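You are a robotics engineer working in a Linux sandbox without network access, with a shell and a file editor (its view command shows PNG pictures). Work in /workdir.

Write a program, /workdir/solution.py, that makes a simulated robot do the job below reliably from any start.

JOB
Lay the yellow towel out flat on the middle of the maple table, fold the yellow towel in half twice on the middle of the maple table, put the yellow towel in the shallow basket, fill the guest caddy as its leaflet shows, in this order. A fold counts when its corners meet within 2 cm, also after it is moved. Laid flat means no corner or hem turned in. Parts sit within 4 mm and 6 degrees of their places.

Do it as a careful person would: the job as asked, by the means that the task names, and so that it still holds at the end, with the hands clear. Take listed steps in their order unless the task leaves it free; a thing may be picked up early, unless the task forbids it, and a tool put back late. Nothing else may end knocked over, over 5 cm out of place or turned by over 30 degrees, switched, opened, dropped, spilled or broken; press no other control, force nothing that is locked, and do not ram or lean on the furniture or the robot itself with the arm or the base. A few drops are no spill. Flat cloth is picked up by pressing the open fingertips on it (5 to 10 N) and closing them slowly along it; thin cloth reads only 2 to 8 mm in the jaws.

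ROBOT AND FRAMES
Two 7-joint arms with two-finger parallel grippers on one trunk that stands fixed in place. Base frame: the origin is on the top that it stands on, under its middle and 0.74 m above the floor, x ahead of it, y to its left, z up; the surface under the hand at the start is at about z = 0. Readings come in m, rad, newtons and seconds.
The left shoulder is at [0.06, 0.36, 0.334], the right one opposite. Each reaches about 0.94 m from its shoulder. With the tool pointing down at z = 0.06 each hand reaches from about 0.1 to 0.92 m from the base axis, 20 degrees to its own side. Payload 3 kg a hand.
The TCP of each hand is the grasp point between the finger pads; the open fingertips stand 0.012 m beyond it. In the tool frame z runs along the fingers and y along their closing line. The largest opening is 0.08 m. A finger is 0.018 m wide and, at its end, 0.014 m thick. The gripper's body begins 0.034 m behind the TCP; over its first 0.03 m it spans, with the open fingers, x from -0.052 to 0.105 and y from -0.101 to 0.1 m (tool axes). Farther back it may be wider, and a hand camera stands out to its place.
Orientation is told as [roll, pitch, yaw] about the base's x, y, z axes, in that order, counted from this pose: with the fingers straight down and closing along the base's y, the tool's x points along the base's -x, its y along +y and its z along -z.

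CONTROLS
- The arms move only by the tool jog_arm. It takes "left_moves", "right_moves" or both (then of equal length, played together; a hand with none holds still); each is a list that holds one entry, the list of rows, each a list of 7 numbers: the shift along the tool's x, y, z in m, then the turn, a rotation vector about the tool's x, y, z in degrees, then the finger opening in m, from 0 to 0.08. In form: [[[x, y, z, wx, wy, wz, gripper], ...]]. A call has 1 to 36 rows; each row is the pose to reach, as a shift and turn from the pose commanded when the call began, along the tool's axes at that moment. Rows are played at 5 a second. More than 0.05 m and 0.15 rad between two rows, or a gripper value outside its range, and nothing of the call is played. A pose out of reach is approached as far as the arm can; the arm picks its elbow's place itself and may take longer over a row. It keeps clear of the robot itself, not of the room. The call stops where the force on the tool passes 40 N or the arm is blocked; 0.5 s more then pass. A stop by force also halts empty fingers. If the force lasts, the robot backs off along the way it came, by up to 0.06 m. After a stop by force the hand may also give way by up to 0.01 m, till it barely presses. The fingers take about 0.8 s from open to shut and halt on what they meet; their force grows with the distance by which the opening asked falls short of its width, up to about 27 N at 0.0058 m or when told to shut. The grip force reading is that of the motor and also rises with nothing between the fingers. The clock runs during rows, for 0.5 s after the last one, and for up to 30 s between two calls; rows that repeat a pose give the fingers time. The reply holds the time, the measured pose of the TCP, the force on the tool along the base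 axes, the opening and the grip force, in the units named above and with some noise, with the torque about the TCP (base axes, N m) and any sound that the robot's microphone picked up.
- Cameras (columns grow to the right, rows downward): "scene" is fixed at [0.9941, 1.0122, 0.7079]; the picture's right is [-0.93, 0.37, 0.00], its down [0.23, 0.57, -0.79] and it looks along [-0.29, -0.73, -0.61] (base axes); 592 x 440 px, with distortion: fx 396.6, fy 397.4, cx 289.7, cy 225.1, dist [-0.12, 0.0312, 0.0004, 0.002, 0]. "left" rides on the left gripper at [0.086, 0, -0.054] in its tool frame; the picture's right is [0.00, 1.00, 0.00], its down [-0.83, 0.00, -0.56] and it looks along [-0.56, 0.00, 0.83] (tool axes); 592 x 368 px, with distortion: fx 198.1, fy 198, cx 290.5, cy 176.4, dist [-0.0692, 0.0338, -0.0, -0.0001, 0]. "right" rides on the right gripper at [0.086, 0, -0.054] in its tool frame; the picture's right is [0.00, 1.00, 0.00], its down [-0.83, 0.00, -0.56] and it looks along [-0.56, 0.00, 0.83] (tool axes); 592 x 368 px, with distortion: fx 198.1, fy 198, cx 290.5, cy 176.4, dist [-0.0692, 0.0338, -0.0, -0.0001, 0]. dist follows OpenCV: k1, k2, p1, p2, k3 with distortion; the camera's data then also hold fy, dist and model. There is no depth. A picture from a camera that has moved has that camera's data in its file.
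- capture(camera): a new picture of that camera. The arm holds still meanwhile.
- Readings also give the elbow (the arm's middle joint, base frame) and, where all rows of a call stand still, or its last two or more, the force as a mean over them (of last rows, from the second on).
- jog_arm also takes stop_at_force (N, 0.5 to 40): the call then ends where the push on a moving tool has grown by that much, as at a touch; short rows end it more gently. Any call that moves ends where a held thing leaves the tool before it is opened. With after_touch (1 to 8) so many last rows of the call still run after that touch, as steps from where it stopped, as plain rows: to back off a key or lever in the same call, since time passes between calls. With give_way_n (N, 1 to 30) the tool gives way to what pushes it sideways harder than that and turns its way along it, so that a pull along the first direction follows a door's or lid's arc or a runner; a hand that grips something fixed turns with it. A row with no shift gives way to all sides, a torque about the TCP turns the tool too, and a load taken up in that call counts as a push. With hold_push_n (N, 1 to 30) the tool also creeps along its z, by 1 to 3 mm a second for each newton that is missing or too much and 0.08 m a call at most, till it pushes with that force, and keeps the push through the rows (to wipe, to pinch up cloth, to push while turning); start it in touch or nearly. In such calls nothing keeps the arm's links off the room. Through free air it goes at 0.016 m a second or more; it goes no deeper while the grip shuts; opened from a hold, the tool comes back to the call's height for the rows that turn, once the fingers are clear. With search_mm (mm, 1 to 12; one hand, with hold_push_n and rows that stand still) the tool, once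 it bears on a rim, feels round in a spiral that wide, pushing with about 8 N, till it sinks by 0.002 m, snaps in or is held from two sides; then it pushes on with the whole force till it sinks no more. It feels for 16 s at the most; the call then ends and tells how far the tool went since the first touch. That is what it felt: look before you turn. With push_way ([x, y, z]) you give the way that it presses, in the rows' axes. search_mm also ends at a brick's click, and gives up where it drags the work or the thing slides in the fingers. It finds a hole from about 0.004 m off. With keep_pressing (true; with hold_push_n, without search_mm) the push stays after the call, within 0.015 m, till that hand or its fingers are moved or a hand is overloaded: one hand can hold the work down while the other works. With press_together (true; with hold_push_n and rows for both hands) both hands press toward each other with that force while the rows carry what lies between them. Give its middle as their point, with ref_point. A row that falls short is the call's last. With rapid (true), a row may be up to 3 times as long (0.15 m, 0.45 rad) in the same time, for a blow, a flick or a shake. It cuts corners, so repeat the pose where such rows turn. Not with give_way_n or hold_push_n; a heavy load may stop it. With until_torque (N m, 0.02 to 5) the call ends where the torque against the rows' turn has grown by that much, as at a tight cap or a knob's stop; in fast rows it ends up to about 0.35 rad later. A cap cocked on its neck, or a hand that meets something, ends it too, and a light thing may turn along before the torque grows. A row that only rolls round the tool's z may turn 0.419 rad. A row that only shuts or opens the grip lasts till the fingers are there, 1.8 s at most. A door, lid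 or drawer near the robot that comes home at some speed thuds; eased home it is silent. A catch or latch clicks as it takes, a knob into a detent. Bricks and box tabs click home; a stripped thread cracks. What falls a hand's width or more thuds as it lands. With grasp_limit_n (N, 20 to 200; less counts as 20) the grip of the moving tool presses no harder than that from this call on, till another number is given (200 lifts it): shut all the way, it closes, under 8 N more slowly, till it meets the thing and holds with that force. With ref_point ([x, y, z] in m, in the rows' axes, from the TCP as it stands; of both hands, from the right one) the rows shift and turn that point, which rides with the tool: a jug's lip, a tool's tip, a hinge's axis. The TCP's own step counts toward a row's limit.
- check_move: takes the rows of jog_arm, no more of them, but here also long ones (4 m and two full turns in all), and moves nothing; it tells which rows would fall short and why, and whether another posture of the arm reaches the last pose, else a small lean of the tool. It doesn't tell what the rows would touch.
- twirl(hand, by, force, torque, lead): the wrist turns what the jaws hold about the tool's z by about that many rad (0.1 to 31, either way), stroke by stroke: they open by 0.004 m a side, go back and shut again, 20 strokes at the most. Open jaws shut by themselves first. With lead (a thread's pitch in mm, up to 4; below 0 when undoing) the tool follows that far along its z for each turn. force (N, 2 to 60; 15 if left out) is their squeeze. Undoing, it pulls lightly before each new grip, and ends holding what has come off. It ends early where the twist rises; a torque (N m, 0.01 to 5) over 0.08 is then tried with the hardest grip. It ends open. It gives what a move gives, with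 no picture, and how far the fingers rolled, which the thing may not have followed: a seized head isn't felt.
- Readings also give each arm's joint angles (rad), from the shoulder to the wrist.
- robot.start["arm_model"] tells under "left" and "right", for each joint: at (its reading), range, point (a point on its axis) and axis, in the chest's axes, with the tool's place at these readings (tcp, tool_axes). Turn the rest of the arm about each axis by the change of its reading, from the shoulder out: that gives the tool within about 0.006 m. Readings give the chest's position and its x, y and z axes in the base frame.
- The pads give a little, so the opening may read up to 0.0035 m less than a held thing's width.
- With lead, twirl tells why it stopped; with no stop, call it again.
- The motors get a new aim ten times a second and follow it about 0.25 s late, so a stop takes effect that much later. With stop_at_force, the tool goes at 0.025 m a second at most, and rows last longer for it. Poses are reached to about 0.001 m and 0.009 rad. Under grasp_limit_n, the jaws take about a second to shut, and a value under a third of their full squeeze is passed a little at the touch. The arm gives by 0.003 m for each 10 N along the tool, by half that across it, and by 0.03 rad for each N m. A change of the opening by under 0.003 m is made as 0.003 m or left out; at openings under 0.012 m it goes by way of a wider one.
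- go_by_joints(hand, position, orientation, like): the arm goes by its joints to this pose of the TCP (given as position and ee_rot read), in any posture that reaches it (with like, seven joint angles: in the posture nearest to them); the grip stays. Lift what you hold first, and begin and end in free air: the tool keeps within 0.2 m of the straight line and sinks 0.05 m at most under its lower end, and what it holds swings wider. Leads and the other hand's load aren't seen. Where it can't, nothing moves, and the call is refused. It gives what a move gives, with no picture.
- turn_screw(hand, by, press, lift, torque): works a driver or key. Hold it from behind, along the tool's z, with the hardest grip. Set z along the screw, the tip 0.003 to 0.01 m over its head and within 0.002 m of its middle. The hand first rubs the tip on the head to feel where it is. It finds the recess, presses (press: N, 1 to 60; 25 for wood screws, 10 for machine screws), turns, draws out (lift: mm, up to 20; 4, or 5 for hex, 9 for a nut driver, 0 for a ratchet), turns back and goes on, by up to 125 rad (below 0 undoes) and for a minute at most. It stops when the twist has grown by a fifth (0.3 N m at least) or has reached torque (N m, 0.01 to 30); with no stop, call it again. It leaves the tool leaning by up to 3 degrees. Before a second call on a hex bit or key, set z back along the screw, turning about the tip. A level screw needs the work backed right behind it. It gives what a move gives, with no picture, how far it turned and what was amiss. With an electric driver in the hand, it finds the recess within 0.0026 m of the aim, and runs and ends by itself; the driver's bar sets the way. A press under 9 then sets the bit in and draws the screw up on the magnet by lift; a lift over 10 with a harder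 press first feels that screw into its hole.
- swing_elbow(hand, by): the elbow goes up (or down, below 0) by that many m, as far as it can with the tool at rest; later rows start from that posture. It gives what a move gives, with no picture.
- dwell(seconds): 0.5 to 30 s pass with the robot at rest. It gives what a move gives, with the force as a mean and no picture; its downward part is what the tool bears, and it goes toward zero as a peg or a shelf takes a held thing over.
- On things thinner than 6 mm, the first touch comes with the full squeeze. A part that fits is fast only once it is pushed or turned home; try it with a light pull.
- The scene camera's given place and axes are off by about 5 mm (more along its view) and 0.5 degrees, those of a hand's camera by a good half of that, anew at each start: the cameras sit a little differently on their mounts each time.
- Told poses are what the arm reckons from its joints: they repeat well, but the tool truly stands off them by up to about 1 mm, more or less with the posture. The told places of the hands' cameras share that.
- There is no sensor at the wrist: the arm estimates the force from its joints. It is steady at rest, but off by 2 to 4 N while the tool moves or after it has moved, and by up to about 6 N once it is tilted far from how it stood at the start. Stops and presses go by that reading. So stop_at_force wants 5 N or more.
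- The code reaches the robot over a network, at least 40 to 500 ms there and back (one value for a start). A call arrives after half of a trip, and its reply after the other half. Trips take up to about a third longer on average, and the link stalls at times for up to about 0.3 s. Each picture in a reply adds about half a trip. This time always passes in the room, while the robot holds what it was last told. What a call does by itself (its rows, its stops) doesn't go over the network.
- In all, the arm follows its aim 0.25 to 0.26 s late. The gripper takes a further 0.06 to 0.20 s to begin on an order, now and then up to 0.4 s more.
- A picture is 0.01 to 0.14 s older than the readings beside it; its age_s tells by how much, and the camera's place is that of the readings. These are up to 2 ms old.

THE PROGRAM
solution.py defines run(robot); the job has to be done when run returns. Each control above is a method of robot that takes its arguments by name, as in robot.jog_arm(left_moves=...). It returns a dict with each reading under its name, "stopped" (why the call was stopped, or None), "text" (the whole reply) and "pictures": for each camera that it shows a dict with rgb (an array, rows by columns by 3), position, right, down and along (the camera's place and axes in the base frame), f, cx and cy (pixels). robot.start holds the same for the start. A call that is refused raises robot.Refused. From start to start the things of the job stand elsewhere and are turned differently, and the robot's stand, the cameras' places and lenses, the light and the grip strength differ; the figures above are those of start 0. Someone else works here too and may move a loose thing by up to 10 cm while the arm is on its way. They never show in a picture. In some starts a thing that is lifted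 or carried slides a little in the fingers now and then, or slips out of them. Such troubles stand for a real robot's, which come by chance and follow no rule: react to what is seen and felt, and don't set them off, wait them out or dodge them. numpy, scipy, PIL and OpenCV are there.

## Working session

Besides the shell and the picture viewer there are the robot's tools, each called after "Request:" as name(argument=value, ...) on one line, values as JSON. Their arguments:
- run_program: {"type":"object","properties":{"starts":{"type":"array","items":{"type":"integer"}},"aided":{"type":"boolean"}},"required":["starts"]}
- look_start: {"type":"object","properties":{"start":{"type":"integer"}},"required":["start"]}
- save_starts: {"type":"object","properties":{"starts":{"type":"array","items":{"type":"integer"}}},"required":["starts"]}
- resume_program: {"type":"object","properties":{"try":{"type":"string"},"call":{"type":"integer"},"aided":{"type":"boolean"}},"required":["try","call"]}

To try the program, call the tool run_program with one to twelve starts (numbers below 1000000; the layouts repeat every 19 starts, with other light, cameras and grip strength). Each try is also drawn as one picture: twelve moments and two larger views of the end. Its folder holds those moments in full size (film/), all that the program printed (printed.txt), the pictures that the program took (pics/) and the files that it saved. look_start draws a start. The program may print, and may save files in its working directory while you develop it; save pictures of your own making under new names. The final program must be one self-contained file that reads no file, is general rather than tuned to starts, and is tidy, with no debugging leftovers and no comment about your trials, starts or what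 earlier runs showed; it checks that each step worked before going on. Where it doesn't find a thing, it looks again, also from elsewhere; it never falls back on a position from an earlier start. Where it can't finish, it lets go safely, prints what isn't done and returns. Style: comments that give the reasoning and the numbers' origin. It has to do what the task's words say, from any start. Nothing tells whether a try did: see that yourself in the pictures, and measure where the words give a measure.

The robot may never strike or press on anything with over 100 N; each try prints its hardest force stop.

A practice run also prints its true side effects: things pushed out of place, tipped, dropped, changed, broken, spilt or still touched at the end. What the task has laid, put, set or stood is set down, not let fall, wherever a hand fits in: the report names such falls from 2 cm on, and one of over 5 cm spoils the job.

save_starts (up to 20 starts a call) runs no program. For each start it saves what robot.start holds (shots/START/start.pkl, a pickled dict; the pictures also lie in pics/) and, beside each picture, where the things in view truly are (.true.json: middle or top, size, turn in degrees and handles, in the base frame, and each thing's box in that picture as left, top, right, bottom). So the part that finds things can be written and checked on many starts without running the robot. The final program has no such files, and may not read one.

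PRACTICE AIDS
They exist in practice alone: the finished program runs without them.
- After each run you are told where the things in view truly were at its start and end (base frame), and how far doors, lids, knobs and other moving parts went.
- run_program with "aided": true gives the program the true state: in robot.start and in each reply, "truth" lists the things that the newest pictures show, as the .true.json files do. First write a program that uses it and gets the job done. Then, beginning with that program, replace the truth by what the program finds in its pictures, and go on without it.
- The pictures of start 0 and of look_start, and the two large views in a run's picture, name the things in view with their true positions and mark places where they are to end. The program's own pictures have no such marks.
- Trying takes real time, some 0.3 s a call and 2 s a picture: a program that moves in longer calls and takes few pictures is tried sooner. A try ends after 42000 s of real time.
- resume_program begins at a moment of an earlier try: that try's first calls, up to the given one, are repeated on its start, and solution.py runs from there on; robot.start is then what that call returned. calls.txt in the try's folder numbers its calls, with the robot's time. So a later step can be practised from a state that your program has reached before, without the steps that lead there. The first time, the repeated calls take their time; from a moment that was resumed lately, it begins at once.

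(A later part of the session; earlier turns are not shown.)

```bash
cd /workdir; cat src/1_core.py src/3_common.py src/7_job.py
```

```text
"""Lay the towel flat, fold it twice, put it in the basket, fill the guest caddy.

Lengths are in m and angles in degrees, in the base frame: x points to the table's front
edge, y to the robot's left.  Sizes of things are known; every place comes from pictures.
"""
from collections import namedtuple
from contextlib import suppress
from itertools import product

import cv2
import numpy as np
from scipy import ndimage, optimize
from scipy.spatial.transform import Rotation

HANDS = LEFT, RIGHT = "left", "right"
UP = np.array([0.0, 0.0, 1.0])
TOOL_DOWN = np.diag([-1.0, 1.0, -1.0])  # the tool's axes at roll = pitch = yaw = 0
LENS = np.array([0.086, 0.0, -0.054])  # the hand camera in the tool frame
WIDE = 0.08  # the largest opening


class Trouble(Exception):
    """A step did not work; the caller looks again and retries."""


class Refusal(Trouble):
    """A move was turned down, and nothing has moved."""


# A picture that makes no sense may also end in an empty choice or a fit that fails.
MISHAPS = Trouble, ValueError, IndexError, cv2.error


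# ------------------------------------------------------------------------------ geometry

def unit(v):
    return np.asarray(v, float) / max(np.linalg.norm(v), 1e-9)


def way(angle):
    """The level unit vector with this bearing."""
    return np.array([np.cos(np.radians(angle)), np.sin(np.radians(angle))])


def bearing(v):
    return np.degrees(np.arctan2(v[1], v[0]))


def nearest(angle, to, period=360):
    """The equivalent of an angle that lies closest to another."""
    return (angle - to + period / 2) % period - period / 2 + to


def spin(angle):
    """Rotation in the plane; points given as rows go into a thing's frame by p @ spin."""
    return np.column_stack([way(angle), way(angle + 90)])


def about(axis, angle):
    return Rotation.from_euler(axis, angle, degrees=True).as_matrix()


def pointing(yaw, tilt=0.0, roll=0.0):
    """Tool axes: fingers down, swung by tilt towards the camera's side and by roll along
    the closing line, then turned about the vertical.  At yaw 0 the camera is on the
    robot's side."""
    return about("z", yaw) @ about("x", roll) @ about("y", tilt) @ TOOL_DOWN


def at(xy, z):
    """Points of the plane, raised to a height."""
    xy = np.asarray(xy, float)[..., :2]
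    return np.concatenate([xy, np.full(xy.shape[:-1] + (1,), float(z))], axis=-1)


def circle(count):
    return way(np.arange(count) * 360 / count).T


def beyond_box(points, half):
    """Signed distance of points from a box of these half sizes round the origin."""
    over = np.abs(points) - half
    return np.linalg.norm(np.maximum(over, 0), axis=-1) + np.minimum(over.max(axis=-1), 0)


class Box(namedtuple("Box", "middle angle half")):
    """A rectangle on the table; angle is the bearing of its first axis."""

    def place(self, local):
        return self.middle + np.asarray(local) @ spin(self.angle).T

    def corners(self):
        return self.place(np.array([[1, 1], [-1, 1], [-1, -1], [1, -1]]) * self.half)

    def outline(self):
        corners = self.corners()
        return np.linspace(corners, np.roll(corners, 1, axis=0), 16).reshape(-1, 2)

    def gap(self, points):
        return beyond_box((points - self.middle) @ spin(self.angle), self.half)


# ------------------------------------------------------------------------------ the robot

Pose = namedtuple("Pose", "point axes grip", defaults=(None, None))  # None keeps the last


class Arm:
    """One arm's kinematics, from the model that the robot tells."""

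    def __init__(self, model, chest):
        self.rest = np.array(model["at"])
        self.low, self.high = np.array(model["range"]).T
        self.points = np.array(model["point"]) + chest
        self.axes = np.array([unit(a) for a in model["axis"]])
        self.tcp = np.array(model["tcp"]) + chest
        self.tool = np.array(model["tool_axes"]).T
        self.shoulder = self.points[0]

    def forward(self, joints):
        turn, shift, points, axes = np.eye(3), np.zeros(3), [], []
        steps = Rotation.from_rotvec(self.axes * (joints - self.rest)[:, None]).as_matrix()
        for step, point, axis in zip(steps, self.points, self.axes):
            points.append(turn @ point + shift)
            axes.append(turn @ axis)
            shift = shift + turn @ (point - step @ point)
            turn = turn @ step
        return turn @ self.tcp + shift, turn @ self.tool, np.array(points), np.array(axes)

    def posture(self, point, axes):
        """Joints for a pose with the elbow on top (third joint at 0), or None."""
        aim = bearing(point - self.shoulder)
        twist = (bearing(axes[:, 1]) - 90 - aim) * np.sign(self.axes[6, 2])
        twist = np.radians(nearest(twist, np.degrees(self.low[6] + self.high[6]) / 2))
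        joints = np.array([np.radians(aim) * np.sign(self.axes[0, 2]), 0.3, 0, 1.9, 0, 1, twist])
        free = [0, 1, 3, 4, 5, 6]
        for _ in range(40):
            joints = np.clip(joints, self.low + 0.05, self.high - 0.05)
            tcp, tool, points, spindles = self.forward(joints)
            miss = np.r_[point - tcp, 0.3 * Rotation.from_matrix(axes @ tool.T).as_rotvec()]
            if np.linalg.norm(miss) < 5e-4:
                return joints
            rates = np.r_[np.cross(spindles, tcp - points).T, 0.3 * spindles.T][:, free]
            step = np.linalg.solve(rates.T @ rates + 1e-4 * np.eye(6), rates.T @ miss)
            joints[free] += np.clip(step, -0.4, 0.4)
        return None

    def stretch(self, point, axes):
        """Distance from shoulder to wrist; the straight arm has 0.719, the folded one 0.23.
        The wrist lies 0.207 behind the TCP and 0.088 off the tool's axis."""
        back = point - 0.207 * axes[:, 2] - self.shoulder
        along = back @ axes[:, 2]
        return np.hypot(along, np.linalg.norm(back - along * axes[:, 2]) - 0.088)

    def leaned(self, point, axes):
        """The axes, with the fingers swung away from the shoulder if the reach needs it."""
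        hinge = unit(np.cross(point - self.shoulder, UP))
        for angle in np.radians(np.arange(0, 46, 2)):
            swung = Rotation.from_rotvec(hinge * angle).as_matrix() @ axes
            if self.stretch(point, swung) < 0.69:
                break
        return swung


class Robot:
    """The controls, spoken to in poses of the base frame."""

    def __init__(self, link):
        self.link, self.now = link, link.start
        chest = np.array(self.now["chest position"])
        self.arm = {h: Arm(self.now["arm_model"][h], chest) for h in HANDS}
        self.grip = {h: self.width(h) if self.width(h) > 0.015 else 0.0 for h in HANDS}
        self.mount = {h: np.zeros(6) for h in HANDS}  # each camera's error on its mount

    def point(self, hand):
        return np.array(self.now[hand + "_position"])

    def axes(self, hand):
        return Rotation.from_euler("xyz", self.now[hand + "_ee_rot"]).as_matrix() @ TOOL_DOWN

    def yaw(self, hand):
        return nearest(bearing(self.axes(hand)[:, 1]) - 90, self.mid_yaw(hand, self.point(hand)))

    def width(self, hand):
        return self.now[hand + "_grip_width"]

    def reach(self, hand, point, yaw, grip=None, roll=0.0):
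        """A pose that points down as steeply as the reach allows."""
        point = np.array(point, float)
        return Pose(point, self.arm[hand].leaned(point, pointing(yaw, 0, roll)), grip)

    def look(self, hand):
        reply = self.link.capture(camera=hand)
        return Picture(reply["pictures"][hand], self.mount[hand])

    def call(self, control, **arguments):
        try:
            self.now = getattr(self.link, control)(**arguments)
        except self.link.Refused as refusal:
            raise Refusal(f"{control} was refused: {refusal}") from None
        return self.now["stopped"]

    def play(self, paths, **options):
        """Plays poses row by row and returns why the call stopped, if it did.  A call
        without options is meant to arrive, so there a stop is trouble."""
        for first in range(0, len(next(iter(paths.values()))), 36):
            part = {h: path[first:first + 36] for h, path in paths.items()}
            rows = {}
            for hand, poses in part.items():
                origin, back = self.point(hand), self.axes(hand).T
                rows[hand + "_moves"] = [[np.r_[
                    back @ (p.point - origin),
                    Rotation.from_matrix(back @ p.axes).as_rotvec(degrees=True),
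                    np.clip(p.grip, 0, WIDE)].tolist() for p in poses]]
                self.grip[hand] = poses[-1].grip
            stopped = self.call("jog_arm", **rows, **options)
            short = max(np.linalg.norm(self.point(h) - p[-1].point) for h, p in part.items())
            if not options and (stopped or short > 0.015):
                note('SHORT',stopped,*[np.r_[self.point(h),p[-1].point] for h,p in part.items()],*[np.array(self.now[h+'_joint angles']) for h in part])  #DBG
                raise Trouble(stopped or f"a hand fell {short * 1000:.0f} mm short")
            if stopped:
                return stopped
        return None

    def move(self, ways, step=0.045, rest=0, **options):
        """Takes the hands through their waypoints together, by at most step and 0.14 rad
        a row (0.4 rad when only rolling), and then stands still for rest rows."""
        paths = {h: [Pose(self.point(h), self.axes(h), self.grip[h])] for h in ways}
        for goals in zip(*ways.values()):
            legs, count = {}, 1
            for hand, goal in zip(ways, goals):
                old = paths[hand][-1]
                new = Pose(*(o if g is None else np.asarray(g, float) for o, g in zip(old, goal)))
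                turn = Rotation.from_matrix(old.axes.T @ new.axes).as_rotvec()
                shift = np.linalg.norm(new.point - old.point)
                rolls = shift < 1e-6 and np.linalg.norm(turn[:2]) < 1e-6
                count = max(count, shift / step, np.linalg.norm(turn) / (0.4 if rolls else 0.14))
                legs[hand] = old, new, turn
            for t in np.linspace(0, 1, int(np.ceil(count)) + 1)[1:]:
                for hand, (old, new, turn) in legs.items():
                    paths[hand].append(Pose(old.point + t * (new.point - old.point),
                                            old.axes @ Rotation.from_rotvec(t * turn).as_matrix(),
                                            old.grip + t * (new.grip - old.grip)))
        return self.play({h: p[1:] + p[-1:] * rest for h, p in paths.items()}, **options)

    def go(self, hand, *poses, **options):
        return self.move({hand: poses}, **options)

    def by_joints(self, hand, pose):
        """Goes to a pose in the posture with the elbow on top."""
        joints = self.arm[hand].posture(pose.point, pose.axes)
        if joints is None:
            raise Refusal(f"the {hand} hand cannot reach {np.round(pose.point, 2)}")
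        angles = Rotation.from_matrix(pose.axes @ TOOL_DOWN).as_euler("xyz")
        stopped = self.call("go_by_joints", hand=hand, position=pose.point.tolist(),
                            orientation=angles.tolist(), like=joints.tolist())
        if stopped:
            raise Trouble(stopped)

    def travel(self, goals):
        """A move through free air.  Rows turn the short way round, so a long turn of the
        wrist starts with a plain roll.  They also let the elbow wander, so an arm whose
        elbow has sunk goes by its joints, well above the table."""
        for hand, goal in goals.items():
            now, then = self.now[hand + "_joint angles"], self.arm[hand].posture(goal.point, goal.axes)
            if then is None:  # the rows may still get there, with the elbow to one side
                continue
            roll = np.degrees(then[6] - now[6]) * (1 if hand == RIGHT else -1)
            if abs(now[2]) > 0.7 and self.point(hand)[2] > 0.2:
                with suppress(Refusal):  # where it finds no way, the rows may
                    self.by_joints(hand, goal._replace(point=at(goal.point, max(goal.point[2], 0.22))))
                    continue
            if abs(roll) > 75:
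                self.go(hand, *(Pose(None, self.axes(hand) @ about("z", roll * k)) for k in (0.4, 0.8)))
        self.move({hand: [goal] for hand, goal in goals.items()})

    def mid_yaw(self, hand, xy):
        """The middle of the wrist's range of 328 degrees: 45 inwards of the arm's bearing."""
        return bearing(xy[:2] - self.arm[hand].shoulder[:2]) + (45 if hand == RIGHT else -45)

    def yaws(self, hand, xy):
        return 10 * (round(self.mid_yaw(hand, xy) / 10) + np.arange(-14, 15))


def overhead(xy, height, yaw=0.0, tilt=15.0, grip=WIDE):
    """The pose that puts a hand's camera at this place."""
    axes = pointing(yaw, tilt)
    return Pose(at(xy, height) - axes @ LENS, axes, grip)


# ------------------------------------------------------------------------------ looking round

def other(hand):
    return LEFT if hand == RIGHT else RIGHT


def parked(hand):
    """A pose on the hand's own side, above everything and out of the other's way."""
    return Pose(np.array([0.42, 0.52 if hand == LEFT else -0.52, 0.33]), pointing(0))


def hand_underside(opening):
    """Points of the faces of the hand that come down on things, in the tool frame."""
    jaw = opening / 2
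    faces = [(-0.02, 0.02, 0, 0.102, 0.034), (-0.03, 0.03, 0, 0.102, 0.08),  # body
             (-0.053, -0.03, 0, 0.018, 0.043), (0.075, 0.11, 0, 0.02, 0.048),  # plug, camera
             (0.03, 0.075, 0, 0.02, 0.062),  # the camera's stalk
             (-0.01, 0.01, jaw, jaw + 0.014, -0.012), (-0.01, 0.01, jaw, jaw + 0.026, 0.012)]
    half = np.array([(x, y, -height) for x0, x1, y0, y1, height in faces
                     for x in np.linspace(x0, x1, 4) for y in np.linspace(y0, y1, 2 + int((y1 - y0) / 0.01))])
    return np.vstack([half, half * [1, -1, 1]])


def search(robot, hand, finder, name, xy, height, tilt=15):
    """Looks for a thing from above a place, and then from places round it."""
    for shift, yaw in ((0, 0), 0), ((0.05, -0.13), 20), ((0.05, 0.13), -20), ((-0.08, 0), 0):
        robot.travel({hand: overhead(np.add(xy, shift), height, yaw, tilt, None)})
        found = finder(robot.look(hand))
        if found is not None:
            return found
    raise Trouble(f"the {name} is not to be seen")


def retreat(robot):
    """Takes both hands straight up and then to their own sides."""
    for hand in HANDS:
        robot.go(hand, Pose(at(robot.point(hand), max(robot.point(hand)[2], 0.22))))
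    for hand in sorted(HANDS, key=lambda h: np.linalg.norm(robot.point(h) - parked(h).point)):
        robot.travel({hand: parked(hand)})


def tell(trouble):
    print(f"Trouble: {trouble}.")
    note(f"Trouble: {trouble}.", '' if isinstance(trouble, Trouble) else __import__('traceback').format_exc())  #DBG


def persist(step, recover, tries=3):
    """Runs a step until it works, making the robot safe after each failure."""
    for left in reversed(range(tries)):
        try:
            return step()
        except MISHAPS as trouble:
            tell(trouble)
            recover()
            if not left:
                raise

# ------------------------------------------------------------------------------ the job

STEPS = "lay the towel out flat", "fold it twice", "put it in the basket", "fill the guest caddy"


def give_up(robot, room, towel):
    """Leaves the room as tidy as it can; one part that fails does not hold up the next."""
    steps = [towel.set_down] if towel and towel.done < 3 else []
    if room:
        steps += [lambda: retreat(robot), room.return_caddy, room.return_basket]
    for step in steps:
        try:
            step()
        except MISHAPS as trouble:
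            tell(trouble)


def run(link):
    robot = Robot(link)
    room = towel = None
    try:
        room = persist(lambda: Room(robot), lambda: retreat(robot))
        persist(room.clear, lambda: retreat(robot))
        towel = Towel(robot, room)
        persist(towel.run, towel.set_down, 6)
        persist(room.return_caddy, lambda: retreat(robot))
        Filling(robot, room.y_mid).run()
        print("Done: the towel lies folded in the basket and the caddy is filled.")
    except MISHAPS as trouble:
        print(f"Giving up, as {trouble}.  Not done: {'; '.join(STEPS[towel.done if towel else 0:])}.")
        give_up(robot, room, towel)
    report(robot, 'END')  #DBG
    try:
        retreat(robot)
    except Trouble as trouble:
        tell(trouble)
```

```bash
cd /workdir; cat src/4_room.py src/6_caddy.py
```

```text
# ------------------------------------------------------------------------------ making room

# A wall that the fingers straddle to slide a thing: its middle and the hand's yaw in the
# thing's frame, the TCP's height, the wall's thickness and the jaws' opening.
Handle = namedtuple("Handle", "xy yaw z thickness opening")
BASKET_HANDLES = [Handle(np.array([x, y]), 0, 0.038, 0.013, 0.04)
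                  for x in (0, -0.05, 0.05) for y in (-0.1115, 0.1115)]
CADDY_HANDLE = Handle(np.array([-0.0045, -0.027]), 90, 0.02, 0.029, 0.046)  # between dish and cup


def between(start, goal, bulge=(0, 0, 0)):
    """A smooth way from one pose of a thing to another; halfway it is off by bulge."""
    t = np.linspace(0, 1, 17)[:, None]
    ends = [np.r_[box.middle, box.angle] for box in (start, goal)]
    states = ends[0] + t * (ends[1] - ends[0]) + 4 * t * (1 - t) * np.array(bulge)
    return [Box(state[:2], state[2], start.half) for state in states]


def stands_at(box, goal):
    return np.linalg.norm(box.middle - goal.middle) < 0.02 and abs(nearest(box.angle - goal.angle, 0)) < 7


class Room:
    """Where things stand.  The gap between basket and caddy is narrower than the towel is
    long, so the basket is slid back for a while, and the caddy aside if need be."""

    def __init__(self, robot):
        self.robot = robot
        self.homes = {}  # where things stood before the robot first moved them
        robot.travel({RIGHT: parked(RIGHT)})
        heap = search(robot, LEFT, find_outline, "towel", (0.48, 0.2), 0.45)
        self.y_mid = (heap[:, 1].min() + heap[:, 1].max()) / 2 - 0.01  # it was dropped in the middle
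        self.basket = self.see_basket((0.51, self.y_mid + 0.26))
        self.edge = find_front_edge(robot.look(LEFT)) + 0.004  # the bevel makes it read short
        robot.travel({LEFT: overhead((0.43, self.y_mid + 0.42), 0.42, 0, 24)})
        base = robot.arm[LEFT].shoulder[:2] + 0.09 * circle(24)
        self.fixed = np.vstack([find_tub(robot.look(LEFT)), base])
        self.tray = search(robot, RIGHT, find_tray, "tray", (0.48, self.y_mid - 0.32), 0.42)
        self.caddy = self.see_caddy()
        note('room', self.y_mid, self.edge, self.basket[:2], self.tray[:2], self.caddy[:2], self.fixed[:-24].min(0), self.fixed[:-24].max(0))  #DBG

    def see_basket(self, xy):
        return search(self.robot, LEFT, find_basket, "basket", (max(xy[0] - 0.03, 0.36), xy[1]), 0.45, 22 if xy[0] < 0.4 else 15)

    def see_caddy(self):
        return search(self.robot, RIGHT, lambda picture: find_caddy(picture, RECESSED), "caddy",
                      (0.5, self.y_mid - 0.32), 0.42)

    def parking_places(self):
        """The basket's poses across the table, turned either way, as far back as there is room."""
        boxes = [Box(np.array([x, self.y_mid + dy]), 90.0, self.basket.half)
                 for x in np.arange(0.221, 0.4, 0.005) for dy in np.arange(0.34, 0.19, -0.02)]
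        box = next((box for box in boxes if box.gap(self.fixed).min() > 0.012), None)
        if box is None:
            raise Trouble("there is no place for the basket to wait")
        return [box._replace(angle=nearest(90, self.basket.angle + turn, 180)) for turn in (-45, 45)]

    def plan(self, goals, cloth):
        """The way and the handle that keep basket and fingers clearest of fixed things and,
        counting less, of the cloth.  Close to its base the arm would fold up."""
        shoulder, options = self.robot.arm[LEFT].shoulder[:2], []
        bulges = product(np.arange(-0.09, 0.1, 0.03), np.arange(-0.06, 0.07, 0.03), range(-40, 41, 20))
        for goal, bulge in product(goals, bulges):
            path = between(self.basket, goal, bulge)
            hard, soft = (np.minimum([box.gap(points).min() for box in path], 0.015) for points in (self.fixed, cloth))
            merit = 3 * hard.min() + hard.mean() + soft.mean() - np.abs(bulge) @ [0.01, 0.01, 2e-5]
            options.append((merit, path))
        choices = []
        for (merit, path), handle in product(sorted(options, key=lambda o: -o[0])[:120], BASKET_HANDLES):
            spots = np.array([box.place(handle.xy) for box in path])
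            outer = [box.place(handle.xy * [1, 1.25]) for box in (path[0], path[-1])]
            finger = min(np.linalg.norm(np.vstack([self.fixed, cloth]) - spot, axis=1).min() for spot in outer)
            folded = max(0.34 - np.linalg.norm(spots - shoulder, axis=1).min(), 0)
            choices.append((merit + min(finger, 0.03) - folded - 0.05 * abs(handle.xy[0]), path, handle))
        return max(choices, key=lambda c: c[0])[1:]

    def slide(self, name, path, handle):
        """The left hand slides a thing along the table, so that it cannot fall.  Returns the
        pose of the path to which it got."""
        robot, half = self.robot, path[len(path) // 2]
        yaw = nearest(half.angle + handle.yaw, robot.mid_yaw(LEFT, half.place(handle.xy)), 180) - half.angle
        poses = [Pose(at(box.place(handle.xy), handle.z), pointing(box.angle + yaw)) for box in path]
        robot.travel({RIGHT: parked(RIGHT)})
        robot.travel({LEFT: Pose(at(poses[0].point, 0.16), poses[0].axes, handle.opening)})
        try:
            robot.go(LEFT, Pose(poses[0].point + UP * 0.03), step=0.03)
            if robot.go(LEFT, poses[0], step=0.005, stop_at_force=10):
                raise Trouble(f"a finger landed on the {name}")
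            robot.go(LEFT, Pose(None, None, 0.0), rest=3)
            note('slide grip', robot.width(LEFT), robot.force(LEFT))  #DBG
            if abs(robot.width(LEFT) - handle.thickness) > 0.007:
                raise Trouble(f"the fingers missed the wall of the {name}")
            self.homes.setdefault(name, path[0])
            robot.go(LEFT, *poses[1:], step=0.025)
        except Trouble as trouble:
            tell(trouble)
        robot.go(LEFT, Pose(None, None, handle.opening), rest=2)
        robot.go(LEFT, Pose(at(robot.point(LEFT), 0.16)))
        return min(path, key=lambda box: np.linalg.norm(box.place(handle.xy) - robot.point(LEFT)[:2]))

    def find_basket_again(self):
        """Both ends of the basket look alike, so its angle is carried on from look to look."""
        seen = self.see_basket(self.basket.middle)
        self.basket = seen._replace(angle=nearest(seen.angle, self.basket.angle, 180))
        return self.basket

    def shift_basket(self, goals, cloth):
        """Looks and slides until the basket stands at one of these poses."""
        for _ in range(5):
            self.find_basket_again()
            note('basket now', self.basket[:2], goals[0][:2], self.robot.now['time'])  #DBG
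            if any(stands_at(self.basket, goal) for goal in goals):
                return
            self.basket = self.slide("basket", *self.plan(goals, cloth))
        raise Trouble("the basket cannot be slid to its place")

    def shift_caddy(self, choose_goal):
        """Likewise for the caddy, whose goal may depend on where it is found."""
        for _ in range(5):
            self.robot.travel({LEFT: parked(LEFT)})
            self.caddy = self.see_caddy()
            goal = choose_goal(self.caddy)
            note('caddy now', self.caddy[:2], goal[:2])  #DBG
            if stands_at(self.caddy, goal):
                return
            goal = goal._replace(angle=nearest(goal.angle, self.caddy.angle))
            self.slide("caddy", between(self.caddy, goal)[::4], CADDY_HANDLE)
        raise Trouble("the caddy cannot be slid to its place")

    def clear(self):
        """Makes room for the towel.  The right hand works no farther left than y = 0.16,
        so the caddy has to end well short of that."""
        def out_of_the_way(caddy):
            reach = caddy.corners()[:, 1].max()
            return caddy._replace(middle=caddy.middle - [0, reach - 0.05]) if reach > 0.085 else caddy
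        heap = search(self.robot, LEFT, find_outline, "towel", (0.52, self.y_mid), 0.4)
        self.shift_basket(self.parking_places(), heap[::5])
        if not stands_at(self.caddy, out_of_the_way(self.caddy)):
            self.shift_caddy(out_of_the_way)

    def offer_basket(self, towel):
        """Slides the basket to where both hands reach it, just behind the folded towel.  Set
        askew, it is nearer to the right arm and less close under the left one.  It keeps as
        far from the leaflet, which the right wrist has to pass, as that arm's reach allows."""
        angle, spare = 65, np.interp(self.y_mid, [0.18, 0.33], [0.06, 0])
        leaflet = np.array([self.tray.corners()[:, 0].min(), self.y_mid])  # its left front corner at the most
        local = [leaflet @ way(angle) + BASKET_HALF[0] + spare,
                 (towel.corners() @ way(angle + 90)).max() + BASKET_HALF[1] + 0.02]
        goal = Box(spin(angle) @ local, nearest(angle, self.basket.angle, 180), self.basket.half)
        self.shift_basket([goal], towel.outline())

    def return_basket(self):
        if "basket" in self.homes:
            self.shift_basket([self.homes["basket"]], self.fixed)

    def return_caddy(self):
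        if "caddy" in self.homes:
            self.shift_caddy(lambda _: self.homes["caddy"])

    def clearance(self, points):
        """How far these points stay from the table, the basket, the caddy, the tray and the
        bottles in its back row."""
        back = self.tray.middle - 0.039 * way(nearest(self.tray.angle + 90, 0, 180))
        things = ((self.basket, BASKET_RIM), (self.caddy, CADDY_TOP), (self.tray, 0.026),
                  (Box(back, self.tray.angle, np.array([0.095, 0.017])), 0.084))
        return min(np.maximum(box.gap(points[:, :2]), points[:, 2] - top).min() for box, top in things)

# ------------------------------------------------------------------------------ the caddy

CARRY = 0.1  # a carried part's foot passes over the bottles, whose caps reach to 0.084


def aside(point, axes):
    """The TCP's place, level with a point, from which the camera looks most steeply down on
    what stands below that point without losing it over the picture's top edge."""
    return point - (0.06 + 0.15 * axes[2, 0]) * at(unit(axes[:2, 0]), 0)


class Filling:
    """Brings the parts from the tray into the caddy, one hand doing all."""

    def __init__(self, robot, y_mid):
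        self.robot, self.y_mid, self.hand = robot, y_mid, RIGHT
        self.caddy, self.tray, self.places, self.seated = None, None, {}, []

    def empty(self):
        return [part for part in RECESSED if part not in self.seated]

    def view(self, point, axes, grip=None):
        self.robot.travel({self.hand: Pose(point, axes, grip)})
        return self.robot.look(self.hand)

    def orbit(self, xy, height, yaws):
        """Pictures of a place from several sides.  Yaws are counted towards the other arm,
        the way in which the wrist turns farthest."""
        side, pictures = 1 if self.hand == RIGHT else -1, []
        for yaw in sorted(yaws, reverse=self.robot.axes(self.hand)[1, 1] < 0):
            pictures.append(self.view(*self.robot.reach(self.hand, at(xy, height), side * yaw, WIDE)))
        return pictures

    def survey(self, finder, name):
        return search(self.robot, self.hand, finder, name, (0.48, self.y_mid - 0.32), 0.42, 10)

    def prepare(self):
        """Finds the caddy, gives the job to the nearer hand, and measures how that hand's
        camera sits on its mount: the recesses must come out alike from all sides."""
        self.caddy = self.survey(lambda picture: find_caddy(picture, self.empty()), "caddy")
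        self.hand = LEFT if self.caddy.middle[1] > 0 else RIGHT
        self.robot.travel({other(self.hand): parked(other(self.hand))})
        middle = self.caddy.middle
        pictures = self.orbit(middle - [0.09, 0], 0.21, [0]) + self.orbit(middle, 0.15, [0, 90, 180])
        caddy = find_caddy(pictures[-1], self.empty()) or self.caddy
        self.caddy, share, mount = fit_caddy(pictures, caddy, self.empty(), np.zeros(6))
        note('calibrated', self.hand, self.caddy.middle, self.caddy.angle, share, mount * 1000)  #DBG
        if share < 0.6:
            raise Trouble("the caddy's recesses are not where its outline puts them")
        self.robot.mount[self.hand] = mount

    def take_stock(self, wanted):
        """Finds the parts that are still to be brought: on the tray, and if the wanted one
        is not there, on the table and the caddy, where it may have slipped or been moved."""
        self.tray, self.places, fallen = self.survey(find_tray, "tray"), {}, []
        for middle, span, feet in ((self.tray.middle, 0.13, [TRAY_FLOOR]),
                                   (self.caddy.middle, 0.13, [0.003, CADDY_TOP]),
                                   (self.tray.middle + [0.04, 0.13], 0.15, [0.0]),
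                                   (self.tray.middle + [0.04, -0.13], 0.15, [0.0])):
            pictures = self.orbit(middle, 0.19, [0, 180])
            for part, foot in product(PARTS, feet):
                if part not in self.seated and part not in self.places:
                    place = find_part(pictures, part, middle, span, foot)
                    if place is not None:
                        self.places[part] = place
            if wanted in self.places:
                return
            fallen.append(find_fallen(pictures, wanted, middle, 0.2))
        merit, lying = max(fallen, key=lambda found: found[0])
        note('fallen', *['%.2f' % f[0] for f in fallen], lying[:2])  #DBG
        if merit < 0.1 or wanted.height < 0.06:
            raise Trouble(f"the {wanted.name} does not stand anywhere in sight")
        self.stand_up(wanted, lying.middle)

    def seat(self, part):
        return at(self.caddy.place(part.seat[:2]), part.seat[2])

    def room(self, part, foot, axes):
        """How far the hand stays from other things when it holds a part at this place."""
        point, arm = foot + UP * part.hold, self.robot.arm[self.hand]
        if not all(0.245 < arm.stretch(p, axes) < 0.695 for p in (point, aside(point + UP * CARRY, axes))):
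            return -1.0
        points = point + hand_underside(2 * part.radius + 0.014) @ axes.T
        standing = {**self.places, **{p: self.seat(p) for p in self.seated if p is not DISH}}
        gaps = [np.maximum(np.linalg.norm(points[:, :2] - place[:2], axis=1) - p.radius,
                           points[:, 2] - place[2] - p.height).min()
                for p, place in standing.items() if p is not part]
        # The leaflet stands behind the tray and leans back by 3 in 4.
        leaflet = self.tray.corners()[:, 0].min() - 0.015
        return min(gaps + [0.8 * (points[:, 0] + 0.75 * points[:, 2] - leaflet).min(), 0.008])

    def choose_grip(self, part):
        """Tool axes for taking and for seating a part.  It is round, so the two yaws are
        free; the tilt must be the same.  Room counts first, then little turning."""
        spots, options = (self.places[part], self.seat(part)), []
        now = bearing(self.robot.axes(self.hand)[:, 1]) - 90
        for tilt in (0, -12, 12):
            rooms = [{yaw: self.room(part, spot, pointing(yaw, tilt))
                      for yaw in self.robot.yaws(self.hand, spot)} for spot in spots]
            for (take, a), (put, b) in product(rooms[0].items(), rooms[1].items()):
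                effort = 20 * abs(tilt) + abs(put - take) + abs(nearest(now, take) - take)
                options.append((min(a, b) + 0.2 * (a + b) - 1e-5 * effort, take, put, tilt, a, b))
        _, take, put, tilt, *rooms = max(options)
        note(part.name, 'grip', take, put, tilt, np.array(rooms) * 1000)  #DBG
        if min(rooms) < -0.002:
            raise Trouble(f"there is no room for the hand round the {part.name}")
        return pointing(take, tilt), pointing(put, tilt)

    def lower(self, point, axes):
        """Across at the present height, then straight down, the last bit slowly."""
        robot, hand = self.robot, self.hand
        robot.go(hand, Pose(at(point, robot.point(hand)[2]), axes), Pose(point + UP * 0.01),
                 Pose(point + UP * 0.003), Pose(point), step=0.025)

    def rise(self, height=CARRY + 0.025):
        point = self.robot.point(self.hand)
        if point[2] < height:
            self.robot.go(self.hand, Pose(at(point, height)), step=0.03)

    def holds(self, part):
        return (self.robot.grip[self.hand] == 0
                and -0.005 < self.robot.width(self.hand) - 2 * part.radius < 0.003)

    def measure(self, part, place, axes):
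        """A part's place from two sides of the spot over it, ending right above it."""
        above = at(place, CARRY + 0.025)
        pictures = [self.view(aside(above + UP * 0.02, axes), axes, 2 * part.radius + 0.014),
                    self.view(above, axes)]
        found, share = fit_rim(pictures, place, part.rim)
        note('  measured', share, (found - place) * 1000)  #DBG
        if share < 0.4:
            raise Trouble(f"the {part.name} does not stand where it should")
        return found

    def close_on(self, part):
        self.robot.go(self.hand, Pose(None, None, 0.0), rest=3, grasp_limit_n=20)
        if not self.holds(part):
            raise Trouble(f"the fingers did not close on the {part.name}")

    def take(self, part, axes):
        """Grips a part and returns where its foot is in the tool frame."""
        robot, hand = self.robot, self.hand
        place = self.places[part] = self.measure(part, self.places[part], axes)
        self.lower(place + UP * part.hold, axes)
        self.close_on(part)
        foot = (place - robot.point(hand)) @ robot.axes(hand) * [1, 0, 1]  # the jaws centre it in y
        self.rise(CARRY + part.hold)
        return foot

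    def sight_seat(self, part, axes):
        """With the part in the hand, measures where its seat is now."""
        for _ in range(3):
            seat = self.seat(part)
            picture = self.view(aside(at(seat, CARRY + part.hold), axes), axes)
            _, share, _ = fit_caddy([picture], self.caddy, self.empty())
            rim = DISH.rim if part is SOAP else Rim(0.01, RED, ((part.radius + PLAY, 1),))
            found, own_share = fit_rim([picture], at(seat, DISH.seat[2]), rim)
            note('  seat', share, own_share, (found - seat)[:2] * 1000)  #DBG
            if share > 0.3 and own_share > 0.4:
                self.caddy = self.caddy._replace(middle=self.caddy.middle + (found - seat)[:2])
                return self.seat(part)
            self.find_caddy_again()
        raise Trouble(f"the seat of the {part.name} cannot be made out")

    def find_caddy_again(self):
        angles = self.caddy.angle + np.arange(-42, 43, 6)
        self.caddy = self.survey(lambda picture: find_caddy(picture, self.empty(), angles), "caddy")

    def set_down(self, point, axes, stir=0.0):
        """Feels down to 3 mm below a point and returns how far above it the tool ended.
        Aim and grip are together about as uncertain as the play in a recess, so the tool may
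        stir in a small circle while the foot passes the rim, 10 mm over the floor."""
        self.lower(point + UP * 0.013, axes)
        spiral = [point + at(stir * way(60 * row), 0.012 - 0.0004 * row) for row in range(18 if stir else 0)]
        self.robot.go(self.hand, *(Pose(p, axes) for p in spiral + [point + UP * 0.004, point - UP * 0.003]),
                      step=0.0025, stop_at_force=10)
        note('  down', (self.robot.point(self.hand) - point) * 1000, self.robot.force(self.hand))  #DBG
        return self.robot.point(self.hand)[2] - point[2]

    def let_go(self, part):
        self.robot.go(self.hand, Pose(None, None, 2 * part.radius + 0.014), rest=2)
        self.rise()

    def sight_fallen(self, part, xy):
        """A fallen part's box, pointing from its foot to its top."""
        robot = self.robot
        merit, lying = find_fallen(self.orbit(xy, 0.17, [0, 180]), part, xy, 0.11)
        note('  lying', merit, lying[:2])  #DBG
        truth(self.robot, part, 'lying')  #DBG
        if merit < 0.14:
            raise Trouble(f"the {part.name} does not lie where it should")

        def foot_contrast(box):
            centre = robot.mid_yaw(self.hand, xy)
            yaw = np.clip(nearest(box.angle, centre), centre - 145, centre + 145)
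            self.rise(0.21)
            picture = self.view(*robot.reach(self.hand, at(box.middle - 0.06 * way(yaw), 0.13), yaw))
            note('  end', box.angle, end_contrast(picture, box))  #DBG
            return end_contrast(picture, box)
        return min(lying, lying._replace(angle=lying.angle + 180), key=foot_contrast) if part is CUP else lying

    def take_fallen(self, part, xy, axes):
        """Grips a lying part 3 mm over its axis, which keeps the fingertips off the table."""
        self.robot.travel({self.hand: Pose(at(xy, 0.15), axes, 2 * part.radius + 0.018)})
        if self.robot.go(self.hand, Pose(at(xy, part.radius + 0.02)), step=0.005, stop_at_force=10):
            raise Trouble(f"there is no room for the hand round the {part.name}")
        self.set_down(at(xy, part.radius + 0.006), axes)
        self.close_on(part)
        self.rise()

    def lay_clear(self, part, lying, goal):
        """Moves a fallen part to another lying pose, by the grip that has the most room."""
        arm, options = self.robot.arm[self.hand], [(-1.0,)]
        foot = at(lying.middle, part.radius + 0.003 - part.hold)  # of a standing part gripped as high
        for turn, tilt in product((0, 180), (0, 15, -15, 30, 45)):
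            if all(arm.posture(at(box.middle, 0.1), pointing(box.angle + turn, tilt)) is not None for box in (lying, goal)):
                options.append((self.room(part, foot, pointing(lying.angle + turn, tilt)), -abs(tilt) - turn, turn, tilt))
        note('  lay clear', max(options), goal[:2])  #DBG
        if max(options)[0] < -0.002:
            raise Trouble(f"there is no room for the hand round the {part.name}")
        turn, tilt = max(options)[2:]
        self.take_fallen(part, lying.middle, pointing(lying.angle + turn, tilt))
        put = pointing(goal.angle + turn, tilt)
        self.robot.travel({self.hand: Pose(at(goal.middle, CARRY + 0.025), put)})
        self.set_down(at(goal.middle, part.radius + 0.004), put)
        self.let_go(part)

    def stand_up(self, part, xy):
        """A fallen part is first laid on the free table beside the tray, across the arm's way.
        There the hand takes it leaning 50 degrees over its top; swung to 40 degrees on the
        other side, which just keeps the camera off the table, it holds the part upright."""
        shoulder, y = self.robot.arm[self.hand].shoulder[:2], self.tray.middle[1] + 0.23
        spot = np.array([min(shoulder[0] + np.sqrt(0.71 ** 2 - (y - shoulder[1]) ** 2), 0.54), y])
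        goal = Box(spot, bearing(spot - shoulder) + (90 if self.hand == RIGHT else -90), None)
        for _ in range(4):
            lying = self.sight_fallen(part, xy)
            if stands_at(lying, goal):
                break
            self.lay_clear(part, lying, goal)
            xy = spot
        else:
            raise Trouble(f"the {part.name} does not stay where it is laid")
        xy, upright = lying.place([part.hold - part.height / 2, 0]), pointing(lying.angle, -40)
        self.take_fallen(part, xy, pointing(lying.angle, 50))
        self.robot.go(self.hand, Pose(None, upright))
        self.set_down(at(xy, part.hold - 0.001), upright)
        self.let_go(part)
        self.rise(0.16)
        truth(self.robot, part, 'stood')  #DBG
        place = find_part(self.orbit(xy, 0.19, [0, 180]), part, xy, 0.06, 0.0)
        if place is None:
            raise Trouble(f"the {part.name} did not come to stand")
        self.places[part] = place

    def bring(self, part):
        if part not in self.places:
            self.take_stock(part)
        take, put = self.choose_grip(part)
        foot = self.take(part, take)
        try:
            seat = self.sight_seat(part, put)
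            short = self.set_down(seat - put @ foot, put, 0.0 if part is SOAP else 0.002)
            if short > 0.0025 or not self.holds(part):
                raise Trouble(f"the {part.name} did not go down into its seat")
        except Trouble:
            # It caught on the rim or slid in the fingers.  On its old spot it stands level
            # again, ready for a fresh grip.
            if self.holds(part):
                self.rise(CARRY + part.hold)
                self.robot.travel({self.hand: Pose(at(self.places[part], CARRY + part.hold), take)})
                self.set_down(self.places[part] - take @ foot, take)
            raise
        self.let_go(part)
        del self.places[part]
        off = self.measure(part, seat, put) - seat
        truth(self.robot, part, 'seated')  #DBG
        if np.linalg.norm(off[:2]) > 0.005 or abs(off[2]) > 0.003:  # stirring shifts the caddy by 2 mm
            raise Trouble(f"the {part.name} does not sit in its place")
        self.seated.append(part)

    def run(self):
        persist(self.prepare, self.rise)
        for part in PARTS:
            def recover(part=part):
                truth(self.robot, part, 'trouble')  #DBG
                self.let_go(part)
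                self.places = {}
            persist(lambda part=part: self.bring(part), recover, 6)
```

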